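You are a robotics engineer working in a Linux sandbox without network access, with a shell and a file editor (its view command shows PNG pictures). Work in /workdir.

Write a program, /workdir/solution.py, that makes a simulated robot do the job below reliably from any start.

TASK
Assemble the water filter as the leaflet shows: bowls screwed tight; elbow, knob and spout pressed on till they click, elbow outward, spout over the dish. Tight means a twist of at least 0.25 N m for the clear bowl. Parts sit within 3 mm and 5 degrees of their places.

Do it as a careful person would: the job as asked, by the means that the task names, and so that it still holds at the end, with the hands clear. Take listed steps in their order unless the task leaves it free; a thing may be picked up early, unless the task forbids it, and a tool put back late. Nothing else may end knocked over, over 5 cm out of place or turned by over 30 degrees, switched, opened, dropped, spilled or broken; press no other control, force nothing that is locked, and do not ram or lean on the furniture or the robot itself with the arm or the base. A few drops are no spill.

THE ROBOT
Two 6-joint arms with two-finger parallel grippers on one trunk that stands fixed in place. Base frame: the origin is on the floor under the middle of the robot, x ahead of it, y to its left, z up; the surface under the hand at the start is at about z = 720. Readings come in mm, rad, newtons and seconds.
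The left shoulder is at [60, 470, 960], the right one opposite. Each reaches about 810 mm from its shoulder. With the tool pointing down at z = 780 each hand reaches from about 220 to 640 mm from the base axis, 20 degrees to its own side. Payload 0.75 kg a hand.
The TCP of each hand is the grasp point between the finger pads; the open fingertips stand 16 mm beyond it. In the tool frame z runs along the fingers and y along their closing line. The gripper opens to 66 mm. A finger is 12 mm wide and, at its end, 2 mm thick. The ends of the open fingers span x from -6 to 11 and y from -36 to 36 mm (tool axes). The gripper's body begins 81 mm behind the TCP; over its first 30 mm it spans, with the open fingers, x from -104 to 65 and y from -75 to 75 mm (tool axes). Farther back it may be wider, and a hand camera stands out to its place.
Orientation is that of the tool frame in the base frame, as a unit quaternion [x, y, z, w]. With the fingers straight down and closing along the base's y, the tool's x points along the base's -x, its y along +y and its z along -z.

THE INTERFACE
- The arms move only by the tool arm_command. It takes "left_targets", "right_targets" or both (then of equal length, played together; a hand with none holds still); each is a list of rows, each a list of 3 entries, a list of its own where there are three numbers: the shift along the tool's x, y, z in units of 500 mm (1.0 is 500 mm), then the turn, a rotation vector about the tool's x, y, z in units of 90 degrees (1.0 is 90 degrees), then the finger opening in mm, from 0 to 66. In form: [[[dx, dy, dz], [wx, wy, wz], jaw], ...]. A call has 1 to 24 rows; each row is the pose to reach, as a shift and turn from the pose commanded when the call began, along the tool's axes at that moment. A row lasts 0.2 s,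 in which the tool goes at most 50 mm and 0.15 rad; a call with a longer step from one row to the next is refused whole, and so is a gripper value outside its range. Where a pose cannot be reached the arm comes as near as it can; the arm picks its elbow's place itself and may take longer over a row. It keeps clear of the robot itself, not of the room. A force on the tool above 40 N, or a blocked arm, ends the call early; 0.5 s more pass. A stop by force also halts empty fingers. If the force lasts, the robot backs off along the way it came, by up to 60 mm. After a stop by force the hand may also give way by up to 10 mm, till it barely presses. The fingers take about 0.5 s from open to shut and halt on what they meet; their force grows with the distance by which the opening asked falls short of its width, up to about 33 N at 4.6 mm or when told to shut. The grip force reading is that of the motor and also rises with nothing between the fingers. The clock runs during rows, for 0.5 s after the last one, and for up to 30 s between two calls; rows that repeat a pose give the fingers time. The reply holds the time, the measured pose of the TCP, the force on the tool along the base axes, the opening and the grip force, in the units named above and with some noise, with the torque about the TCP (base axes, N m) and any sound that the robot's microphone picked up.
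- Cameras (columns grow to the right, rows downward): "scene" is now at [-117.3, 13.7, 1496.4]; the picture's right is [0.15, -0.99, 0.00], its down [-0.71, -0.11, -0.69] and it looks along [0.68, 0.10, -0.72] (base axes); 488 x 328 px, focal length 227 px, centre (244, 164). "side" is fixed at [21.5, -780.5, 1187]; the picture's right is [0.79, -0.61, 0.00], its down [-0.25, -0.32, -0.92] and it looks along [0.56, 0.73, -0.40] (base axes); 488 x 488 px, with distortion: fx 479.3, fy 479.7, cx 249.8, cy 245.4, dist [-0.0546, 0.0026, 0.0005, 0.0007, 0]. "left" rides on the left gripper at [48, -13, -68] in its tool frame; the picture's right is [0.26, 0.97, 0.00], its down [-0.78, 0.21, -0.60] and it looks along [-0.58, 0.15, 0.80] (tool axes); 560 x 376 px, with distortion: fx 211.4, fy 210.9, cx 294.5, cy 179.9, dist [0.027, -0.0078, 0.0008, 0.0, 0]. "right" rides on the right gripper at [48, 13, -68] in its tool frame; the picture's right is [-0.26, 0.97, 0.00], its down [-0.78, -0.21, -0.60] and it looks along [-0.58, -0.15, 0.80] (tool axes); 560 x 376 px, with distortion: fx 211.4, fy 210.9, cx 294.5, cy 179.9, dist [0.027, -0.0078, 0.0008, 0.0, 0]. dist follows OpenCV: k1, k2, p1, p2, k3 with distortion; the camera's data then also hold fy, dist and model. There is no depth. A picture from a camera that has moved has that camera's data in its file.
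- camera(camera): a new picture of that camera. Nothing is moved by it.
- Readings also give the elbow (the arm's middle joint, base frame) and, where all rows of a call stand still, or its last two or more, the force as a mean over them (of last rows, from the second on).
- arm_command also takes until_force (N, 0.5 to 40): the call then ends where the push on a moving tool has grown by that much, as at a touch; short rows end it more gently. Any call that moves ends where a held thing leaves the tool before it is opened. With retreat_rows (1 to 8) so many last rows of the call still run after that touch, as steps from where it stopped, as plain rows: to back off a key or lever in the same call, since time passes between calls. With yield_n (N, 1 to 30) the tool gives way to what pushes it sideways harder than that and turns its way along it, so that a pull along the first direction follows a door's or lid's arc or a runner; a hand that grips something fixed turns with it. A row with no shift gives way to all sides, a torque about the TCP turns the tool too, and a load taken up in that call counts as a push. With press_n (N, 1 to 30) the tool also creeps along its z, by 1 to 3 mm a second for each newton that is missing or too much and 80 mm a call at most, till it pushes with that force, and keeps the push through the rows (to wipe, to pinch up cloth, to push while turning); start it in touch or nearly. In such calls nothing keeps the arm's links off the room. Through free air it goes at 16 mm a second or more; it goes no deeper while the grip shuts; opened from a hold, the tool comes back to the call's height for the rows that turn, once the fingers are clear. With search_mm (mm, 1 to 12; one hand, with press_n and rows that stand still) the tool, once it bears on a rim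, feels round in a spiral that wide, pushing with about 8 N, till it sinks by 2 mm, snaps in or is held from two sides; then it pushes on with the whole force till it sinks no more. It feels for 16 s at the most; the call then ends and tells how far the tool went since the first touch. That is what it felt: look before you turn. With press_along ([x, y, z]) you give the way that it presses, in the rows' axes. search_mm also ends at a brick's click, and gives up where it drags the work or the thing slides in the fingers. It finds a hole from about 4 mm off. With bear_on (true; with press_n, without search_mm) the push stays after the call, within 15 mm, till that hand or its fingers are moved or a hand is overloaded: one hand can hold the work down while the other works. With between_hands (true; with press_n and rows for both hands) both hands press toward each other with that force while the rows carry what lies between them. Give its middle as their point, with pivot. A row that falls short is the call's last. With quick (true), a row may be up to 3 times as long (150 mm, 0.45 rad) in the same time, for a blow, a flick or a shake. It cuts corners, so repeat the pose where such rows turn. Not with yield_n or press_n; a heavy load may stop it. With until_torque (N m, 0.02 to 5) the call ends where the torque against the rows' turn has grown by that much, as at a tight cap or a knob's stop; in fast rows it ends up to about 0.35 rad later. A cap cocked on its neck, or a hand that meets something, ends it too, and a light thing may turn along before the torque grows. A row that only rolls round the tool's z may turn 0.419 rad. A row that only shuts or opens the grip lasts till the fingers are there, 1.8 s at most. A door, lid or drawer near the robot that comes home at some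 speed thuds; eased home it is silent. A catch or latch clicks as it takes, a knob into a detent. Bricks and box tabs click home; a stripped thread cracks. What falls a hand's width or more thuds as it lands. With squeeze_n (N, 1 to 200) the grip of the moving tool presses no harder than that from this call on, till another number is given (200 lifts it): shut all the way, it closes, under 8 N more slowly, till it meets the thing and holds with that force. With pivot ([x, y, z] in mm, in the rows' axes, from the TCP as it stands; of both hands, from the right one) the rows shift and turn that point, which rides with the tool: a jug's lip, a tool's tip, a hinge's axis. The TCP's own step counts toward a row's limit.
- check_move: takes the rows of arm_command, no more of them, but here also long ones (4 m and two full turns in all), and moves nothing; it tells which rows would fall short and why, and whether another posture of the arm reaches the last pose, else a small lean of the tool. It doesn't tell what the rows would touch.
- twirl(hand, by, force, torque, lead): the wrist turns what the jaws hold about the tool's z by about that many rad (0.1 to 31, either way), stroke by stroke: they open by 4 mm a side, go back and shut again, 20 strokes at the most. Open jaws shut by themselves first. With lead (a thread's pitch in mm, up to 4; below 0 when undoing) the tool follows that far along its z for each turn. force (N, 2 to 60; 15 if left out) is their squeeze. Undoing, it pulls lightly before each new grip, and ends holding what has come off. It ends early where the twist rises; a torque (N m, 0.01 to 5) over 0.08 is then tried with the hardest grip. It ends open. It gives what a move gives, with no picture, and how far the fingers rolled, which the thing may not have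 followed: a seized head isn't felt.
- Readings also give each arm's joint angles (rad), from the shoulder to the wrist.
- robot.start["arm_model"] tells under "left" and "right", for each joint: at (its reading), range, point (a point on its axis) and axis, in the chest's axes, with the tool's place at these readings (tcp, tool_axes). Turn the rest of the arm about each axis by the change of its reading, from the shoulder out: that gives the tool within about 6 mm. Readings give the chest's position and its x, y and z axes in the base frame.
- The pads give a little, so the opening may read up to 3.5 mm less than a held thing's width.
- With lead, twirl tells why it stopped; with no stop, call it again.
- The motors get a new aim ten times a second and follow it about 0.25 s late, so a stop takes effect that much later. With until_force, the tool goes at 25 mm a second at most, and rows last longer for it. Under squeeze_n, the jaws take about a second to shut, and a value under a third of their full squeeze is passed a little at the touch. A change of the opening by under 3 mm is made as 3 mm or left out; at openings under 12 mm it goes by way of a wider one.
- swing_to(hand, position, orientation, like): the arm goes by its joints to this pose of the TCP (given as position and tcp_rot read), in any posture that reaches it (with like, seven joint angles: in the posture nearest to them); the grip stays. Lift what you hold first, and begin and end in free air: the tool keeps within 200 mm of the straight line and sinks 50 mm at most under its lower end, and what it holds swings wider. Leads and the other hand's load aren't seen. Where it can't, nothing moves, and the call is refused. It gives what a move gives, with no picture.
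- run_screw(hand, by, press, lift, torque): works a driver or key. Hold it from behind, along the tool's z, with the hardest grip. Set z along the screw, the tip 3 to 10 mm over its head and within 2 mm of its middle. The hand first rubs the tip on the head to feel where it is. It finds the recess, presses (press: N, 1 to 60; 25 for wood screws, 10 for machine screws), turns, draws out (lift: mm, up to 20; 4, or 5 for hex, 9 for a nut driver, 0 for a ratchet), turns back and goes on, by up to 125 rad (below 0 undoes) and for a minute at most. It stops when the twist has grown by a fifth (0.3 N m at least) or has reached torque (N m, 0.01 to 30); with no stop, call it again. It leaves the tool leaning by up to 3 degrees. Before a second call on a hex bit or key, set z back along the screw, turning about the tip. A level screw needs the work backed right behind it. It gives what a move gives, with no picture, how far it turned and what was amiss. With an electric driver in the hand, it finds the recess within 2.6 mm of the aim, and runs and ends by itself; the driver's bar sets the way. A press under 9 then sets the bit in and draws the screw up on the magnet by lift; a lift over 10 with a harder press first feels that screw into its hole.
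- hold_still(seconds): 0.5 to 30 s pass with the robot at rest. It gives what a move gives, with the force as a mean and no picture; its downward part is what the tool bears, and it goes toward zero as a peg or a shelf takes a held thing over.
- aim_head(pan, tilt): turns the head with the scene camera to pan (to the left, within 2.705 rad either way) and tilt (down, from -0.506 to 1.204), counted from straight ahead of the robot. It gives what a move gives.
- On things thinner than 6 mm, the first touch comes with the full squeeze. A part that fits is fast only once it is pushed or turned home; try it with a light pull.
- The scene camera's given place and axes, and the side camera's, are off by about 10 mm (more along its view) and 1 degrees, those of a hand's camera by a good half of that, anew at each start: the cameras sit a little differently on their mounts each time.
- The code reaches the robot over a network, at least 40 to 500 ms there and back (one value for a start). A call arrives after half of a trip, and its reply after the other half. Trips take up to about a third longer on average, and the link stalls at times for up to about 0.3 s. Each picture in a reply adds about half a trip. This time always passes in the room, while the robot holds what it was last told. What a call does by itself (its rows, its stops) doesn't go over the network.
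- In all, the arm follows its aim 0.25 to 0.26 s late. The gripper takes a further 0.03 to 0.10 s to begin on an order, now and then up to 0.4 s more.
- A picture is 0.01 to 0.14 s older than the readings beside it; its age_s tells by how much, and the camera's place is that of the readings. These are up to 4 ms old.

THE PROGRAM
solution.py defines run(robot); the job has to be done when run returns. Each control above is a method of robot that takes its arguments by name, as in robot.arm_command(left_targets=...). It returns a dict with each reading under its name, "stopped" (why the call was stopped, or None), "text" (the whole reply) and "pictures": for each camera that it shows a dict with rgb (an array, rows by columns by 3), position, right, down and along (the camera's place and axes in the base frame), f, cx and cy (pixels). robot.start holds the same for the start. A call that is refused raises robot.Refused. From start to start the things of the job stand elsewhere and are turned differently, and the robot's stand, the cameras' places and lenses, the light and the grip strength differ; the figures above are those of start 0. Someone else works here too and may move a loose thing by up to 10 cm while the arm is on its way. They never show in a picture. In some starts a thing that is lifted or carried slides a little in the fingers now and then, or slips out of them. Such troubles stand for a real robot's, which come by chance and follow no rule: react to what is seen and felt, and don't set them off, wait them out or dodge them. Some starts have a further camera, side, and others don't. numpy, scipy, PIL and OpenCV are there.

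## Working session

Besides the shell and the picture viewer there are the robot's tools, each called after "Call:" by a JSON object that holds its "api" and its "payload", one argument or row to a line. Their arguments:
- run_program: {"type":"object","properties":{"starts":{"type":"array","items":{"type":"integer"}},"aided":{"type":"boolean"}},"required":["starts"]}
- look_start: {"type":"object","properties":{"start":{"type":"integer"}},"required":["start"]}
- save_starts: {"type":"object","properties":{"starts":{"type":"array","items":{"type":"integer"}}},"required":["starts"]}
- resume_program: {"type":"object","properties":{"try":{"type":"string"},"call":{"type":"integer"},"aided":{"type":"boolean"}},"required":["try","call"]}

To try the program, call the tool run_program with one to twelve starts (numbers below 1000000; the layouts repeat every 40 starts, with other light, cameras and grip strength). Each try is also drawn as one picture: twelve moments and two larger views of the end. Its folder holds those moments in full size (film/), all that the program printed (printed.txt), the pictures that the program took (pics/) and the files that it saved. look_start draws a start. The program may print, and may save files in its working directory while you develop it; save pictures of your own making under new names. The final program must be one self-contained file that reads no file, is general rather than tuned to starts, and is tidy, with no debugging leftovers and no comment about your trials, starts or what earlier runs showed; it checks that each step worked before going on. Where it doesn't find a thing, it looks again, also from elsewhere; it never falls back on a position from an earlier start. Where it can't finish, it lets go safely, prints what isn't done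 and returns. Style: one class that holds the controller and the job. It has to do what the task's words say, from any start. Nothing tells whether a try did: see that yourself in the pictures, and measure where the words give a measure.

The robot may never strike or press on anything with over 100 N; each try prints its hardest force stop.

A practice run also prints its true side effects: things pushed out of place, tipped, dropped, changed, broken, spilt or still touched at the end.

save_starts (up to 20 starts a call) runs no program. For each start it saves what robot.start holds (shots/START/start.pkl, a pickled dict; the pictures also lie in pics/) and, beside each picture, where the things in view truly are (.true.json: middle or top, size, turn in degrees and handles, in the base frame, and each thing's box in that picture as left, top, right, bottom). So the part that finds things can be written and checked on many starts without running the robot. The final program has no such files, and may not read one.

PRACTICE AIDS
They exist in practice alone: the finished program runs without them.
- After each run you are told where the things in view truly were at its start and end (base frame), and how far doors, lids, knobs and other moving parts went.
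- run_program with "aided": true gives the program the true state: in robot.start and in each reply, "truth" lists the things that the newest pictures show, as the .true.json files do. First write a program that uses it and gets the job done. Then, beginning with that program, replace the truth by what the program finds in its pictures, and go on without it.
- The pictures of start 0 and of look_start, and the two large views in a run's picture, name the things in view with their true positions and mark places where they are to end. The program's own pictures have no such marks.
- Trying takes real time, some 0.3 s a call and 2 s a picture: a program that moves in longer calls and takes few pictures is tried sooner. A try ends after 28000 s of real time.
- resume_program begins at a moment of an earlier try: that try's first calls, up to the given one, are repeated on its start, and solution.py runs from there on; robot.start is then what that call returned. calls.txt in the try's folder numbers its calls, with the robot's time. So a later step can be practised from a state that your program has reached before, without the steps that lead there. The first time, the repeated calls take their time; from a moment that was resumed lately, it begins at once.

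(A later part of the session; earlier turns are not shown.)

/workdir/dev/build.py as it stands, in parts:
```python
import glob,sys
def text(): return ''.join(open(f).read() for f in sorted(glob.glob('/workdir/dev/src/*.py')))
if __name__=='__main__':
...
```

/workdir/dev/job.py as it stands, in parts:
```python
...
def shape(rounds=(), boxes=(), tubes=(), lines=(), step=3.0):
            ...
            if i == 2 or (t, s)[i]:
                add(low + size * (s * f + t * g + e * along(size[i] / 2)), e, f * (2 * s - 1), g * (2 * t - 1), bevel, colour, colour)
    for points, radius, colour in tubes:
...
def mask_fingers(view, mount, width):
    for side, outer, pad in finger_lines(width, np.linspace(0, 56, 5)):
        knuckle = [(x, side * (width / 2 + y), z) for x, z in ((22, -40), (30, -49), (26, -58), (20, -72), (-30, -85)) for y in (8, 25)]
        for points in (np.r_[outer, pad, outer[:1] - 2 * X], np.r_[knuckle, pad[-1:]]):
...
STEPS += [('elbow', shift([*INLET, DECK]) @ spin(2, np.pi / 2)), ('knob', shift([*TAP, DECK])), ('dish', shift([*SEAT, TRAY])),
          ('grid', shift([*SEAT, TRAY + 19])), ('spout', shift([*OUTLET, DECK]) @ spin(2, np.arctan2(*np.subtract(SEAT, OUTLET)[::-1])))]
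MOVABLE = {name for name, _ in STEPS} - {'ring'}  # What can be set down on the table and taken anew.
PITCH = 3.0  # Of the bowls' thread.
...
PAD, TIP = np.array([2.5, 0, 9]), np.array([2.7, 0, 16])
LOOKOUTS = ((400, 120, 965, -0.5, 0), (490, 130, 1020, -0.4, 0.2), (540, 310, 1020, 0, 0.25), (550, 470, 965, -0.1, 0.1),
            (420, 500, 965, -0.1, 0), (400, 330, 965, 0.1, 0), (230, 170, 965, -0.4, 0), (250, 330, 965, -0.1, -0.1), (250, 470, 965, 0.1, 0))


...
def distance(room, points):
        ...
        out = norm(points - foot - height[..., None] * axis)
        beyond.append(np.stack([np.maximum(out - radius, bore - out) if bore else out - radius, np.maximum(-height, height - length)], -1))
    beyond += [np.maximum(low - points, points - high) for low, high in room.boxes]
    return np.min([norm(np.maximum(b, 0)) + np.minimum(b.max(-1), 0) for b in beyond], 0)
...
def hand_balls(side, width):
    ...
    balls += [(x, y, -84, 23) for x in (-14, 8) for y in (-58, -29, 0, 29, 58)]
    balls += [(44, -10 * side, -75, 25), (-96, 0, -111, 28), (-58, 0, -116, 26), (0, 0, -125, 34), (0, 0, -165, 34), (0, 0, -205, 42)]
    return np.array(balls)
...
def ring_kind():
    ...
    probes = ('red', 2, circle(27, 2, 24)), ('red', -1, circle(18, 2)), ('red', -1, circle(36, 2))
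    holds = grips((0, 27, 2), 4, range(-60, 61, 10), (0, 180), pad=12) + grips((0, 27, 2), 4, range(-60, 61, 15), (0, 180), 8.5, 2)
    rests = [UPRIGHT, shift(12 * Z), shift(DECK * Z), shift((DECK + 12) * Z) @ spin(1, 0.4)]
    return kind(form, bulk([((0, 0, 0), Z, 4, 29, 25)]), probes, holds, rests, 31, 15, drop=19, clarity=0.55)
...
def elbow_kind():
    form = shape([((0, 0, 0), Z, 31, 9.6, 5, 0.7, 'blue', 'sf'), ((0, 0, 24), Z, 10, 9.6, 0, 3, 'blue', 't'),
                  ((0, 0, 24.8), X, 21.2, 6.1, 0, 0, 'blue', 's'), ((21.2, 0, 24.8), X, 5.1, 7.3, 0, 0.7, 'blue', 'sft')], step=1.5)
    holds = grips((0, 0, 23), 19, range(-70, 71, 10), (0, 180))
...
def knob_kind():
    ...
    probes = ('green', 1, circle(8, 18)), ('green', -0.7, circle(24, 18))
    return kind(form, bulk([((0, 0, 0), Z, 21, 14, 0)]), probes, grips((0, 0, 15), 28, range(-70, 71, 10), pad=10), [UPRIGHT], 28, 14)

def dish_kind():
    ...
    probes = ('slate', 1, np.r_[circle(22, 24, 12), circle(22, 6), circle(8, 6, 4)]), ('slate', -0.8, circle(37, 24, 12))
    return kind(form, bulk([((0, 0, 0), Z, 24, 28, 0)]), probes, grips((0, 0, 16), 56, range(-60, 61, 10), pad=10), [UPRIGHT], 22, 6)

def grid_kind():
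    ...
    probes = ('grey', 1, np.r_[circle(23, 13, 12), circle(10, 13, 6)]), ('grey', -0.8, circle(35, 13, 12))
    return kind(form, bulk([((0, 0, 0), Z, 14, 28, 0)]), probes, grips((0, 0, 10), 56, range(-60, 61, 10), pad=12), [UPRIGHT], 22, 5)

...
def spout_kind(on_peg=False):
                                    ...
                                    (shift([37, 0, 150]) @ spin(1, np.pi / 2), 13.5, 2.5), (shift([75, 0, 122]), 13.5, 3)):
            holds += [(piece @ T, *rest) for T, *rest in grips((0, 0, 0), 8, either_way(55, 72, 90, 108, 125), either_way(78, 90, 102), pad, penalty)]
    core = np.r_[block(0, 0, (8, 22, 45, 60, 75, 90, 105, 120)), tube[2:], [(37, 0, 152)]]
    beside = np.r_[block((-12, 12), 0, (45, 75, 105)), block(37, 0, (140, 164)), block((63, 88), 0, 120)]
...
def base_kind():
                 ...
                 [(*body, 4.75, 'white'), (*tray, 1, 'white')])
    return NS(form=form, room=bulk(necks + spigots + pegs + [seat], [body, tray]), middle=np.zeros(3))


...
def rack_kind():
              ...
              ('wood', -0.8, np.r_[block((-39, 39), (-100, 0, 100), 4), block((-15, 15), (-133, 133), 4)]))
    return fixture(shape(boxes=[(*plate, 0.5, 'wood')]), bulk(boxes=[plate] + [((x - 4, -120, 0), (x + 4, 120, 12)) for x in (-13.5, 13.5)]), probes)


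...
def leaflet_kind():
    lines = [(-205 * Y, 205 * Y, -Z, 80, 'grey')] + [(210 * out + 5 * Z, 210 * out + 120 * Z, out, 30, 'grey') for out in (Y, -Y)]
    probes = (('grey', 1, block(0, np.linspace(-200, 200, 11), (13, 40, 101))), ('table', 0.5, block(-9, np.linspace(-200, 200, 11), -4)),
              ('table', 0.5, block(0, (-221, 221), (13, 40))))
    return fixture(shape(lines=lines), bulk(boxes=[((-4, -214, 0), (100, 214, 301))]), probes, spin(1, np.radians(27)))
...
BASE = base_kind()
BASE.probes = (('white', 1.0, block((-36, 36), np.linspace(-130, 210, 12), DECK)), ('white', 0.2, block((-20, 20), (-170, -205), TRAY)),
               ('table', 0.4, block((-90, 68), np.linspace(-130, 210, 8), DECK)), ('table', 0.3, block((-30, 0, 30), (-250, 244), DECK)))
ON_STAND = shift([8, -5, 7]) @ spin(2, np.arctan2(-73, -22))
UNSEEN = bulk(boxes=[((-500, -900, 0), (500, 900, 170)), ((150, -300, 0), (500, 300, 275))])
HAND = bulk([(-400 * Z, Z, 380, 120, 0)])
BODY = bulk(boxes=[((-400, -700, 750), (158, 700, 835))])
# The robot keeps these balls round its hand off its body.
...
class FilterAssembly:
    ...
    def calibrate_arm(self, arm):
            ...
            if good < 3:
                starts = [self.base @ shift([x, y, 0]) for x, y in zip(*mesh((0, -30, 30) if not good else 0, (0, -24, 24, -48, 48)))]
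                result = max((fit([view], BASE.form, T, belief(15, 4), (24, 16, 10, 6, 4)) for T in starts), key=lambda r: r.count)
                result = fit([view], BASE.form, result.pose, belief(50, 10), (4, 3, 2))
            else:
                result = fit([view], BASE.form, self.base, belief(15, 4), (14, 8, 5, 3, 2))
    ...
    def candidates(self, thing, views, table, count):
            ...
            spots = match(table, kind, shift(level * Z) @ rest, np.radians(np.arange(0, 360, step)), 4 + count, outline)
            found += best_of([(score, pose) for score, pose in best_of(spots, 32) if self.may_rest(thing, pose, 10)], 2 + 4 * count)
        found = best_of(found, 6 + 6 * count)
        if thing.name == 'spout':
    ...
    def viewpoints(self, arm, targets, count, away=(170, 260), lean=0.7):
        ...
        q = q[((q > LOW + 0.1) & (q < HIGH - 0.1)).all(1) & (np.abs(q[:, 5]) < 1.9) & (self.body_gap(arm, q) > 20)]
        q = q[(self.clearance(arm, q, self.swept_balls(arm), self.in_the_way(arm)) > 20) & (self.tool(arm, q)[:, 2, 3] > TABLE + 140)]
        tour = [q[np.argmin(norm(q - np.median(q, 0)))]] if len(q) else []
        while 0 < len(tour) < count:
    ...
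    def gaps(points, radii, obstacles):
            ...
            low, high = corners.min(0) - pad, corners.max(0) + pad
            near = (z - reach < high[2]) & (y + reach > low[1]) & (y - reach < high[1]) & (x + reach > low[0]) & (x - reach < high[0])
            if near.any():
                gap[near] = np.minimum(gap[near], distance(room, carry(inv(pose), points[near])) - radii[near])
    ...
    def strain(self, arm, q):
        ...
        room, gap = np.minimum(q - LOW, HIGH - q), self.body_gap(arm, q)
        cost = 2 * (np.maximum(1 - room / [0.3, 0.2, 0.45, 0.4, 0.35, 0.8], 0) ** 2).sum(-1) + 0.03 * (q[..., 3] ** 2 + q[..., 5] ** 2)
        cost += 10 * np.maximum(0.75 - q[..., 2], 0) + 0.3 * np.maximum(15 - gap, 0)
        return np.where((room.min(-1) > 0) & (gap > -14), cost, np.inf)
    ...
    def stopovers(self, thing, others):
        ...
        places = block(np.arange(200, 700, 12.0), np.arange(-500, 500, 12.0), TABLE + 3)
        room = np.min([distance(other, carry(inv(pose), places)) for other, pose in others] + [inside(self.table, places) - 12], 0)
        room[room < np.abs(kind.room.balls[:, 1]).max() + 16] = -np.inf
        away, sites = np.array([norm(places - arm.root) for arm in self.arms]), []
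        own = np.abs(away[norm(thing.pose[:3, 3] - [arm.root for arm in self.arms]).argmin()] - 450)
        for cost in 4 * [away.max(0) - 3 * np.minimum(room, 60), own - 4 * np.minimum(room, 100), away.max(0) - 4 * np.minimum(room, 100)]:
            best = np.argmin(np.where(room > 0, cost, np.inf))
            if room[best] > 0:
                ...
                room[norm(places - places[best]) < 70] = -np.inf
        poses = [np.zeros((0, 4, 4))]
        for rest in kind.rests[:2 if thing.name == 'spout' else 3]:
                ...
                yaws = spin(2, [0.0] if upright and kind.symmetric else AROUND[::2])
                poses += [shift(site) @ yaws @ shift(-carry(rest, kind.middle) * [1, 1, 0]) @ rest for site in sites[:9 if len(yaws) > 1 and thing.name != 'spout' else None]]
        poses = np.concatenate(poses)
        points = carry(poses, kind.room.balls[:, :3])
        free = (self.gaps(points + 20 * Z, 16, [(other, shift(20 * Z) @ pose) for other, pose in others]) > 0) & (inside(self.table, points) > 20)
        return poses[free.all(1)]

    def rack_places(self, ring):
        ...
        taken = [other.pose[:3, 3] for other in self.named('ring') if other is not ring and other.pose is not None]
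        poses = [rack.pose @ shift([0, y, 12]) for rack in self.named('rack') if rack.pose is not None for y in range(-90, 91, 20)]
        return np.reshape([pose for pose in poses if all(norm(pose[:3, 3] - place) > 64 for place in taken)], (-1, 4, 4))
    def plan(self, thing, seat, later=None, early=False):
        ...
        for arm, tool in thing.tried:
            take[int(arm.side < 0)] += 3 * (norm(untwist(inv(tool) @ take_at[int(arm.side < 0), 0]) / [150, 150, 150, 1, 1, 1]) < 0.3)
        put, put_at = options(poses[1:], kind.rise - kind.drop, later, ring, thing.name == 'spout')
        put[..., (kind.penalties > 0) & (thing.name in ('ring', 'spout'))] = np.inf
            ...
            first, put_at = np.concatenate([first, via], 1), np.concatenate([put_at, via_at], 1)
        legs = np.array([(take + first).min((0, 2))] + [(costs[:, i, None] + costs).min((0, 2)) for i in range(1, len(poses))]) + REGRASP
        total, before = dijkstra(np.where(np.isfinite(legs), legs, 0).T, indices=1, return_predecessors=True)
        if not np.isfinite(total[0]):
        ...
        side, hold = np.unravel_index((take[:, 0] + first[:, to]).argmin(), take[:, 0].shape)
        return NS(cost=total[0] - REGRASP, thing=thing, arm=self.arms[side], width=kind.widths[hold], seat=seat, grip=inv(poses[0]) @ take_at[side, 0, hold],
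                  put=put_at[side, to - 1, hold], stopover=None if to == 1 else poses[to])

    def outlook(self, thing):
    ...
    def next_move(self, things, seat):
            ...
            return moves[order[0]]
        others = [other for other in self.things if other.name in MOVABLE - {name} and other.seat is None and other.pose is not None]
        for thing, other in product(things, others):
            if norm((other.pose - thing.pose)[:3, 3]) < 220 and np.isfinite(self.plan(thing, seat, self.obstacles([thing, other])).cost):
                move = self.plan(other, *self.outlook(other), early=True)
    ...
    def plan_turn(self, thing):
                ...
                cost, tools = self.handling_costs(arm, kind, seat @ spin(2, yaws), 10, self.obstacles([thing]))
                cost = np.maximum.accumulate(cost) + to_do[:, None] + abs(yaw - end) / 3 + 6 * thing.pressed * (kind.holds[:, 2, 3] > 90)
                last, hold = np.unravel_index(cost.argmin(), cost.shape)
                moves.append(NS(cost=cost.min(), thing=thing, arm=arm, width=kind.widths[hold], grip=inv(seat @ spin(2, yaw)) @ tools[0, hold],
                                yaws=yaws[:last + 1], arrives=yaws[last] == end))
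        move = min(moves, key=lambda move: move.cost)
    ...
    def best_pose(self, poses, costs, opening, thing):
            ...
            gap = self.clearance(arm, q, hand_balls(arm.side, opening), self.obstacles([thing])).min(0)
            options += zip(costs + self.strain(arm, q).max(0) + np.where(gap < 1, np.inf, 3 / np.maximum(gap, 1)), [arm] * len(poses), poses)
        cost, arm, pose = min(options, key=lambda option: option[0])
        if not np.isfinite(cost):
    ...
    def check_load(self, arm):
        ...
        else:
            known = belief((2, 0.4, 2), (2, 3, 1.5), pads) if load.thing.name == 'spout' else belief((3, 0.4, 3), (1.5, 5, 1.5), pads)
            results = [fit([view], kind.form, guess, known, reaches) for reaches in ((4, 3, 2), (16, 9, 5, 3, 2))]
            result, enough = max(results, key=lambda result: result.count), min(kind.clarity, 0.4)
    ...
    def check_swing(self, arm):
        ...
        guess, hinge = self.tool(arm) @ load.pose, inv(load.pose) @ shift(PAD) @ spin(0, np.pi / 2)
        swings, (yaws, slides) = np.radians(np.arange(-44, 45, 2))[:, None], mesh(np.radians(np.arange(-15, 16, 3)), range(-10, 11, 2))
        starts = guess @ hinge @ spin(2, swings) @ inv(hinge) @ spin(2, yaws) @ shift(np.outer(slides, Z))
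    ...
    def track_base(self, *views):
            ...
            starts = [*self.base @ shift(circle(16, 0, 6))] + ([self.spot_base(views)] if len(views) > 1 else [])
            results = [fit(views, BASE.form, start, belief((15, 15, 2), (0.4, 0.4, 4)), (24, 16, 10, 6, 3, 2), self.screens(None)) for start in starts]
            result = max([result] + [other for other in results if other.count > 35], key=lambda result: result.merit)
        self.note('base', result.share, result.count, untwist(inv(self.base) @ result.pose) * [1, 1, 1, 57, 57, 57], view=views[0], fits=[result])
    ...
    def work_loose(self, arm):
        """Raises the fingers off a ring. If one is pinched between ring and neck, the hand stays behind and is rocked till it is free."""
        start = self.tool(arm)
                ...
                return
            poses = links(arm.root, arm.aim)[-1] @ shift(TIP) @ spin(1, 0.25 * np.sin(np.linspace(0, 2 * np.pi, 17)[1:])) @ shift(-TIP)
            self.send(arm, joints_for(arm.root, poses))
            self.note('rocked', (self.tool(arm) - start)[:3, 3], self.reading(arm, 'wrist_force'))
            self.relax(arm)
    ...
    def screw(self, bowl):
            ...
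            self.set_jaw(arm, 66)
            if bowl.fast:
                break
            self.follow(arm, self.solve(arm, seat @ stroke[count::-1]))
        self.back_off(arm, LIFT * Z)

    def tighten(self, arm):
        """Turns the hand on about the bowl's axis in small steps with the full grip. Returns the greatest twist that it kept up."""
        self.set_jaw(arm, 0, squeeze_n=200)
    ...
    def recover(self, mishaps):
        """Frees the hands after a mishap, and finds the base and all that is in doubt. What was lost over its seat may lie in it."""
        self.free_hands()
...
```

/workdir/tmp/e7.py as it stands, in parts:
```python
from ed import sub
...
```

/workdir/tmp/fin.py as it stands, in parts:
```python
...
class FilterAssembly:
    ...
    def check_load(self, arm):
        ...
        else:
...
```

```bash
cd /workdir && cp dev/job.py tmp/job_before.py && cat > tmp/e8.py <<'EOF'
from ed import sub
def brk(f,line_part,at,indent):
    "breaks the line that holds line_part before 'at'"
    p='/workdir/dev/src/'+f+'.py'; L=open(p).read().split('\n'); i=[k for k,l in enumerate(L) if line_part in l]; assert len(i)==1,(line_part,i)
    l=L[i[0]]; assert l.count(at)==1,(at,l.count(at)); k=l.index(at)
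    n=indent if isinstance(indent,int) else l.index(indent)+len(indent)
    L[i[0]]=l[:k].rstrip()+'\n'+' '*n+l[k:]; open(p,'w').write('\n'.join(L))
brk('b_vis','add(low + size * (s * f','bevel, colour, colour)','add(')
brk('b_vis','knuckle = [(x, side','for x, z in','knuckle = [')
sub('c_models',"""('grid', shift([*SEAT, TRAY + 19])), ('spout',""","""('grid', shift([*SEAT, TRAY + 19])),
          ('spout',""")
sub('c_models',"""LOOKOUTS = ((400, 120, 965, -0.5, 0), (490, 130, 1020, -0.4, 0.2), (540, 310, 1020, 0, 0.25), (550, 470, 965, -0.1, 0.1),
            (420, 500, 965, -0.1, 0), (400, 330, 965, 0.1, 0), (230, 170, 965, -0.4, 0), (250, 330, 965, -0.1, -0.1), (250, 470, 965, 0.1, 0))
""","""# Places, headings and tilts of the left hand from which its camera covers its half of the table.
LOOKOUTS = ((400, 120, 965, -0.5, 0), (490, 130, 1020, -0.4, 0.2), (540, 310, 1020, 0, 0.25),
            (550, 470, 965, -0.1, 0.1), (420, 500, 965, -0.1, 0), (400, 330, 965, 0.1, 0),
            (230, 170, 965, -0.4, 0), (250, 330, 965, -0.1, -0.1), (250, 470, 965, 0.1, 0))
""")
sub('c_models',"""        beyond.append(np.stack([np.maximum(out - radius, bore - out) if bore else out - radius, np.maximum(-height, height - length)], -1))
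""","""        off_wall = np.maximum(out - radius, bore - out) if bore else out - radius
        beyond.append(np.stack([off_wall, np.maximum(-height, height - length)], -1))
""")
sub('c_models',"""(-58, 0, -116, 26), (0, 0, -125, 34),""","""(-58, 0, -116, 26)]
    balls += [(0, 0, -125, 34),""")
sub('c_models',"""(0, 180), pad=12) + grips((0, 27, 2), 4, range(-60, 61, 15), (0, 180), 8.5, 2)""","""(0, 180), pad=12)
    holds += grips((0, 27, 2), 4, range(-60, 61, 15), (0, 180), pad=8.5, penalty=2)""")
brk('c_models',"((0, 0, 24.8), X, 21.2, 6.1","step=1.5",17)
sub('c_models',"""    return kind(form, bulk([((0, 0, 0), Z, 21, 14, 0)]), probes, grips((0, 0, 15), 28, range(-70, 71, 10), pad=10), [UPRIGHT], 28, 14)""",
"""    holds = grips((0, 0, 15), 28, range(-70, 71, 10), pad=10)
    return kind(form, bulk([((0, 0, 0), Z, 21, 14, 0)]), probes, holds, [UPRIGHT], 28, 14)""")
sub('c_models',"""    return kind(form, bulk([((0, 0, 0), Z, 24, 28, 0)]), probes, grips((0, 0, 16), 56, range(-60, 61, 10), pad=10), [UPRIGHT], 22, 6)""",
"""    holds = grips((0, 0, 16), 56, range(-60, 61, 10), pad=10)
    return kind(form, bulk([((0, 0, 0), Z, 24, 28, 0)]), probes, holds, [UPRIGHT], 22, 6)""")
sub('c_models',"""    return kind(form, bulk([((0, 0, 0), Z, 14, 28, 0)]), probes, grips((0, 0, 10), 56, range(-60, 61, 10), pad=12), [UPRIGHT], 22, 5)""",
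"""    holds = grips((0, 0, 10), 56, range(-60, 61, 10), pad=12)
    return kind(form, bulk([((0, 0, 0), Z, 14, 28, 0)]), probes, holds, [UPRIGHT], 22, 5)""")
sub('c_models',"""            holds += [(piece @ T, *rest) for T, *rest in grips((0, 0, 0), 8, either_way(55, 72, 90, 108, 125), either_way(78, 90, 102), pad, penalty)]
""","""            across = grips((0, 0, 0), 8, either_way(55, 72, 90, 108, 125), either_way(78, 90, 102), pad, penalty)
            holds += [(piece @ T, *rest) for T, *rest in across]
""")
sub('c_models',"""    return fixture(shape(boxes=[(*plate, 0.5, 'wood')]), bulk(boxes=[plate] + [((x - 4, -120, 0), (x + 4, 120, 12)) for x in (-13.5, 13.5)]), probes)
""","""    rails = [((x - 4, -120, 0), (x + 4, 120, 12)) for x in (-13.5, 13.5)]
    return fixture(shape(boxes=[(*plate, 0.5, 'wood')]), bulk(boxes=[plate] + rails), probes)
""")
sub('c_models',"""    probes = (('grey', 1, block(0, np.linspace(-200, 200, 11), (13, 40, 101))), ('table', 0.5, block(-9, np.linspace(-200, 200, 11), -4)),
""","""    across = np.linspace(-200, 200, 11)
    probes = (('grey', 1, block(0, across, (13, 40, 101))), ('table', 0.5, block(-9, across, -4)),
""")
sub('c_models',"""BASE.probes = (('white', 1.0, block((-36, 36), np.linspace(-130, 210, 12), DECK)), ('white', 0.2, block((-20, 20), (-170, -205), TRAY)),
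               ('table', 0.4, block((-90, 68), np.linspace(-130, 210, 8), DECK)), ('table', 0.3, block((-30, 0, 30), (-250, 244), DECK)))
""","")
sub('c_models',"""    return NS(form=form, room=bulk(necks + spigots + pegs + [seat], [body, tray]), middle=np.zeros(3))
""","""    probes = (('white', 1.0, block((-36, 36), np.linspace(-130, 210, 12), DECK)),
              ('white', 0.2, block((-20, 20), (-170, -205), TRAY)),
              ('table', 0.4, block((-90, 68), np.linspace(-130, 210, 8), DECK)),
              ('table', 0.3, block((-30, 0, 30), (-250, 244), DECK)))
    return NS(form=form, room=bulk(necks + spigots + pegs + [seat], [body, tray]), probes=probes, middle=np.zeros(3))
""")
sub('c_models',"""UNSEEN = bulk(boxes=[((-500, -900, 0), (500, 900, 170)), ((150, -300, 0), (500, 300, 275))])
""","""# Where things may stand, seen from the filter's base, as long as the table has not been looked over.
UNSEEN = bulk(boxes=[((-500, -900, 0), (500, 900, 170)), ((150, -300, 0), (500, 300, 275))])
""")
sub('d_robot',"""                starts = [self.base @ shift([x, y, 0]) for x, y in zip(*mesh((0, -30, 30) if not good else 0, (0, -24, 24, -48, 48)))]
                result = max((fit([view], BASE.form, T, belief(15, 4), (24, 16, 10, 6, 4)) for T in starts), key=lambda r: r.count)
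                result = fit([view], BASE.form, result.pose, belief(50, 10), (4, 3, 2))
""","""                starts = self.base @ shift(block(0 if good else (0, -30, 30), (0, -24, 24, -48, 48), 0))
                results = [fit([view], BASE.form, start, belief(15, 4), (24, 16, 10, 6, 4)) for start in starts]
                result = fit([view], BASE.form, max(results, key=lambda result: result.count).pose, belief(50, 10), (4, 3, 2))
""")
sub('e_find',"""            found += best_of([(score, pose) for score, pose in best_of(spots, 32) if self.may_rest(thing, pose, 10)], 2 + 4 * count)
""","""            spots = [(score, pose) for score, pose in best_of(spots, 32) if self.may_rest(thing, pose, 10)]
            found += best_of(spots, 2 + 4 * count)
""")
sub('e_find',"""        q = q[(self.clearance(arm, q, self.swept_balls(arm), self.in_the_way(arm)) > 20) & (self.tool(arm, q)[:, 2, 3] > TABLE + 140)]
""","""        gap = self.clearance(arm, q, self.swept_balls(arm), self.in_the_way(arm))
        q = q[(gap > 20) & (self.tool(arm, q)[:, 2, 3] > TABLE + 140)]
""")
sub('f_plan',"""(y - reach < high[1]) & (x + reach > low[0])""","""(y - reach < high[1])
            near &= (x + reach > low[0])""")
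sub('f_plan',"""** 2).sum(-1) + 0.03 * (q[..., 3] ** 2 + q[..., 5] ** 2)
        cost += 10 * np.maximum(0.75""","""** 2).sum(-1)
        cost += 0.03 * (q[..., 3] ** 2 + q[..., 5] ** 2) + 10 * np.maximum(0.75""")
sub('f_plan',"""        room = np.min([distance(other, carry(inv(pose), places)) for other, pose in others] + [inside(self.table, places) - 12], 0)
""","""        room = np.min([distance(other, carry(inv(pose), places)) for other, pose in others], 0)
        room = np.minimum(room, inside(self.table, places) - 12)
""")
sub('f_plan',"""        for cost in 4 * [away.max(0) - 3 * np.minimum(room, 60), own - 4 * np.minimum(room, 100), away.max(0) - 4 * np.minimum(room, 100)]:
""","""        roomy = 4 * np.minimum(room, 100)
        for cost in 4 * [away.max(0) - 3 * np.minimum(room, 60), own - roomy, away.max(0) - roomy]:
""")
sub('f_plan',"""                poses += [shift(site) @ yaws @ shift(-carry(rest, kind.middle) * [1, 1, 0]) @ rest for site in sites[:9 if len(yaws) > 1 and thing.name != 'spout' else None]]
""","""                turned = yaws @ shift(-carry(rest, kind.middle) * [1, 1, 0]) @ rest
                poses += [shift(site) @ turned for site in (sites[:9] if len(yaws) > 1 and thing.name != 'spout' else sites)]
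""")
sub('f_plan',"""        free = (self.gaps(points + 20 * Z, 16, [(other, shift(20 * Z) @ pose) for other, pose in others]) > 0) & (inside(self.table, points) > 20)
        return poses[free.all(1)]
""","""        gap = self.gaps(points + 20 * Z, 16, [(other, shift(20 * Z) @ pose) for other, pose in others])
        return poses[((gap > 0) & (inside(self.table, points) > 20)).all(1)]
""")
brk('f_plan',"poses = [rack.pose @ shift","for y in range",'poses = [')
sub('f_plan',"""            take[int(arm.side < 0)] += 3 * (norm(untwist(inv(tool) @ take_at[int(arm.side < 0), 0]) / [150, 150, 150, 1, 1, 1]) < 0.3)
""","""            side = int(arm.side < 0)
            take[side] += 3 * (norm(untwist(inv(tool) @ take_at[side, 0]) / [150, 150, 150, 1, 1, 1]) < 0.3)
""")
sub('f_plan',"""        legs = np.array([(take + first).min((0, 2))] + [(costs[:, i, None] + costs).min((0, 2)) for i in range(1, len(poses))]) + REGRASP
""","""        onward = [(costs[:, i, None] + costs).min((0, 2)) for i in range(1, len(poses))]
        legs = np.array([(take + first).min((0, 2))] + onward) + REGRASP
""")
sub('f_plan',"""seat=seat, grip=inv(poses[0]) @ take_at[side, 0, hold],
                  put=put_at[side, to - 1, hold], stopover=None if to == 1 else poses[to])""","""seat=seat,
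                  grip=inv(poses[0]) @ take_at[side, 0, hold], put=put_at[side, to - 1, hold],
                  stopover=None if to == 1 else poses[to])""")
brk('f_plan',"others = [other for other in self.things if other.name in MOVABLE","if other.name in","others = [")
sub('f_plan',"""            if norm((other.pose - thing.pose)[:3, 3]) < 220 and np.isfinite(""","""            near = norm((other.pose - thing.pose)[:3, 3]) < 220
            if near and np.isfinite(""")
sub('f_plan',"""abs(yaw - end) / 3 + 6 * thing.pressed""","""abs(yaw - end) / 3
                cost += 6 * thing.pressed""")
sub('f_plan',"""width=kind.widths[hold], grip=inv(seat @ spin(2, yaw)) @ tools[0, hold],
                                yaws=yaws[:last + 1], arrives=yaws[last] == end))""","""width=kind.widths[hold], yaws=yaws[:last + 1],
                                grip=inv(seat @ spin(2, yaw)) @ tools[0, hold], arrives=yaws[last] == end))""")
sub('f_plan',"""            options += zip(costs + self.strain(arm, q).max(0) + np.where(gap < 1, np.inf, 3 / np.maximum(gap, 1)), [arm] * len(poses), poses)
""","""            total = costs + self.strain(arm, q).max(0) + np.where(gap < 1, np.inf, 3 / np.maximum(gap, 1))
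            options += zip(total, [arm] * len(poses), poses)
""")
sub('g_handle',"""            known = belief((2, 0.4, 2), (2, 3, 1.5), pads) if load.thing.name == 'spout' else belief((3, 0.4, 3), (1.5, 5, 1.5), pads)
""","""            mm, degrees = ((2, 0.4, 2), (2, 3, 1.5)) if load.thing.name == 'spout' else ((3, 0.4, 3), (1.5, 5, 1.5))
            known = belief(mm, degrees, pads)
""")
sub('g_handle',"""        swings, (yaws, slides) = np.radians(np.arange(-44, 45, 2))[:, None], mesh(""","""        swings = np.radians(np.arange(-44, 45, 2))[:, None]
        yaws, slides = mesh(""")
sub('g_handle',"""            results = [fit(views, BASE.form, start, belief((15, 15, 2), (0.4, 0.4, 4)), (24, 16, 10, 6, 3, 2), self.screens(None)) for start in starts]
""","""            known = belief((15, 15, 2), (0.4, 0.4, 4))
            results = [fit(views, BASE.form, start, known, (24, 16, 10, 6, 3, 2), self.screens(None)) for start in starts]
""")
sub('g_handle','''"""Raises the fingers off a ring. If one is pinched between ring and neck, the hand stays behind and is rocked till it is free."""''',
 '''"""Raises the fingers off a ring. If one is pinched between ring and neck, the hand is rocked till it is free."""''')
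sub('g_handle',"""            poses = links(arm.root, arm.aim)[-1] @ shift(TIP) @ spin(1, 0.25 * np.sin(np.linspace(0, 2 * np.pi, 17)[1:])) @ shift(-TIP)
            self.send(arm, joints_for(arm.root, poses))
""","""            rocking = shift(TIP) @ spin(1, 0.25 * np.sin(np.linspace(0, 2 * np.pi, 17)[1:])) @ shift(-TIP)
            self.send(arm, joints_for(arm.root, links(arm.root, arm.aim)[-1] @ rocking))
""")
sub('g_handle','''"""Turns the hand on about the bowl's axis in small steps with the full grip. Returns the greatest twist that it kept up."""''',
 '''"""Turns on about the bowl's axis in small steps with the full grip. Returns the greatest twist that was kept up."""''')
sub('g_handle','''"""Frees the hands after a mishap, and finds the base and all that is in doubt. What was lost over its seat may lie in it."""''',
 '''"""Frees the hands, and finds the base and all that is in doubt. What was lost over its seat may lie in it."""''')
sub('g_handle',"""            if bowl.fast:
                break
""","""            if bowl.fast:
                print(f'A bowl is tight: the wrist read {max(twists):.2f} N m.')
                break
""")
EOF
cd tmp && python3 e8.py && cd .. && python3 dev/build.py && python3 dev/final.py tmp/final.py && python3 - <<'EOF'
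import sys; sys.path.insert(0,'tmp')
import final as A, job_before as B, numpy as np
def same(a,b):
    if isinstance(a,A.NS): return vars(a).keys()==vars(b).keys() and all(same(v,vars(b)[k]) for k,v in vars(a).items())
    if isinstance(a,dict): return all(same(v,b[k]) for k,v in a.items())
    if isinstance(a,(list,tuple)): return len(a)==len(b) and all(map(same,a,b))
    return np.array_equal(a,b)
print([ (k,same(getattr(A,k),getattr(B,k))) for k in 'KINDS ON_PEG BASE STEPS LOOKOUTS'.split()], same(A.hand_balls(1,30),B.hand_balls(1,30)))
print(np.array([np.eye(4)@A.shift([x,y,0]) for x,y in zip(*A.mesh((0,-30,30),(0,-24,24,-48,48)))]).tolist()==(np.eye(4)@A.shift(A.block((0,-30,30),(0,-24,24,-48,48),0))).tolist(), A.shift(A.block(0,(0,-24),0)).shape)
EOF
grep -nE "#" tmp/final.py | grep -v "# ---" | cut -c1-150; grep -n "print(" tmp/final.py | cut -c1-150
```

```text
2095 lines
unused local plan cost
unused local plan cost
unused global _
2064 lines; longest 130 ; >130: 0
[('KINDS', True), ('ON_PEG', True), ('BASE', True), ('STEPS', True), ('LOOKOUTS', True)] True
True (2, 4, 4)
115:# How far each joint trails its aim: by itself, for each N m of weight, and the same two against its motion.
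117:GIVE = np.array([5.7, 5.7, 4.5, 15, 15, 30]) * 1e-3  # How far each joint gives for each N m.
167:# Log brightness, red over green, blue over green, and the spreads of brightness and hue.
175:BLUR = 0.3  # Pixels by which an outline looks drawn in.
521:MOVABLE = {name for name, _ in STEPS} - {'ring'}  # What can be set down on the table and taken anew.
522:PITCH = 3.0  # Of the bowls' thread.
523:TIGHT, TIGHT_ENOUGH = 0.48, 0.4  # The twist to be read at the wrist, whose own friction adds about 0.1 N m.
524:HOOK = np.radians(12)  # How far a ring is tilted to hook it over its neck.
526:END_FOR_END = shift(94.5 * Z) @ spin(0, np.pi)  # A candle's ends are alike.
528:COCKED = [spin(2, turn) @ shift([foot, 0, 2]) @ spin(1, tilt) @ shift([-27, 0, -2])  # How a ring may lean on its neck.
531:                              for tilt in (0.08, 0.16, 0.24) for turn in AROUND])  # How the spout may lean on its peg.
533:REGRASP = 2.5  # The cost of setting a thing down on its way.
535:# Places, headings and tilts of the left hand from which its camera covers its half of the table.
765:# Where things may stand, seen from the filter's base, as long as the table has not been looked over.
769:# The robot keeps these balls round its hand off its body.
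1393:        take[..., kind.penalties == 0] += 20 * (ring and thing.pose[2, 2] < 0.97)  # A leaning ring needs a deep pinch.
1881:            error[2] = max(error[2], error[2] / 2)  # Nothing can lie below its seat.
1840:                print(f'A bowl is tight: the wrist read {max(twists):.2f} N m.')
1929:                print(f'The {thing.name} is fast, but does not look quite in its place.')
1990:                print(f'Mishap: {mishap}.')
2057:            print('The filter is assembled.')
2059:            print(f'Stopped: {trouble}. Not fitted: {", ".join(name for name, _ in to_do)}.')
```

```bash
cd /workdir && python3 dev/final.py && python3 -c "import ast;ast.parse(open('solution.py').read())" && grep -nE "open\(|pickle|truth|/workdir|sys\." solution.py; cp solution.py tmp/final_057.py; cp -r dev/src dev/src_057; rm -rf runs/052_* runs/054_*/pics runs/055_*/pics
```

```text
unused local plan cost
unused local plan cost
unused global _
2064 lines; longest 130 ; >130: 0
```

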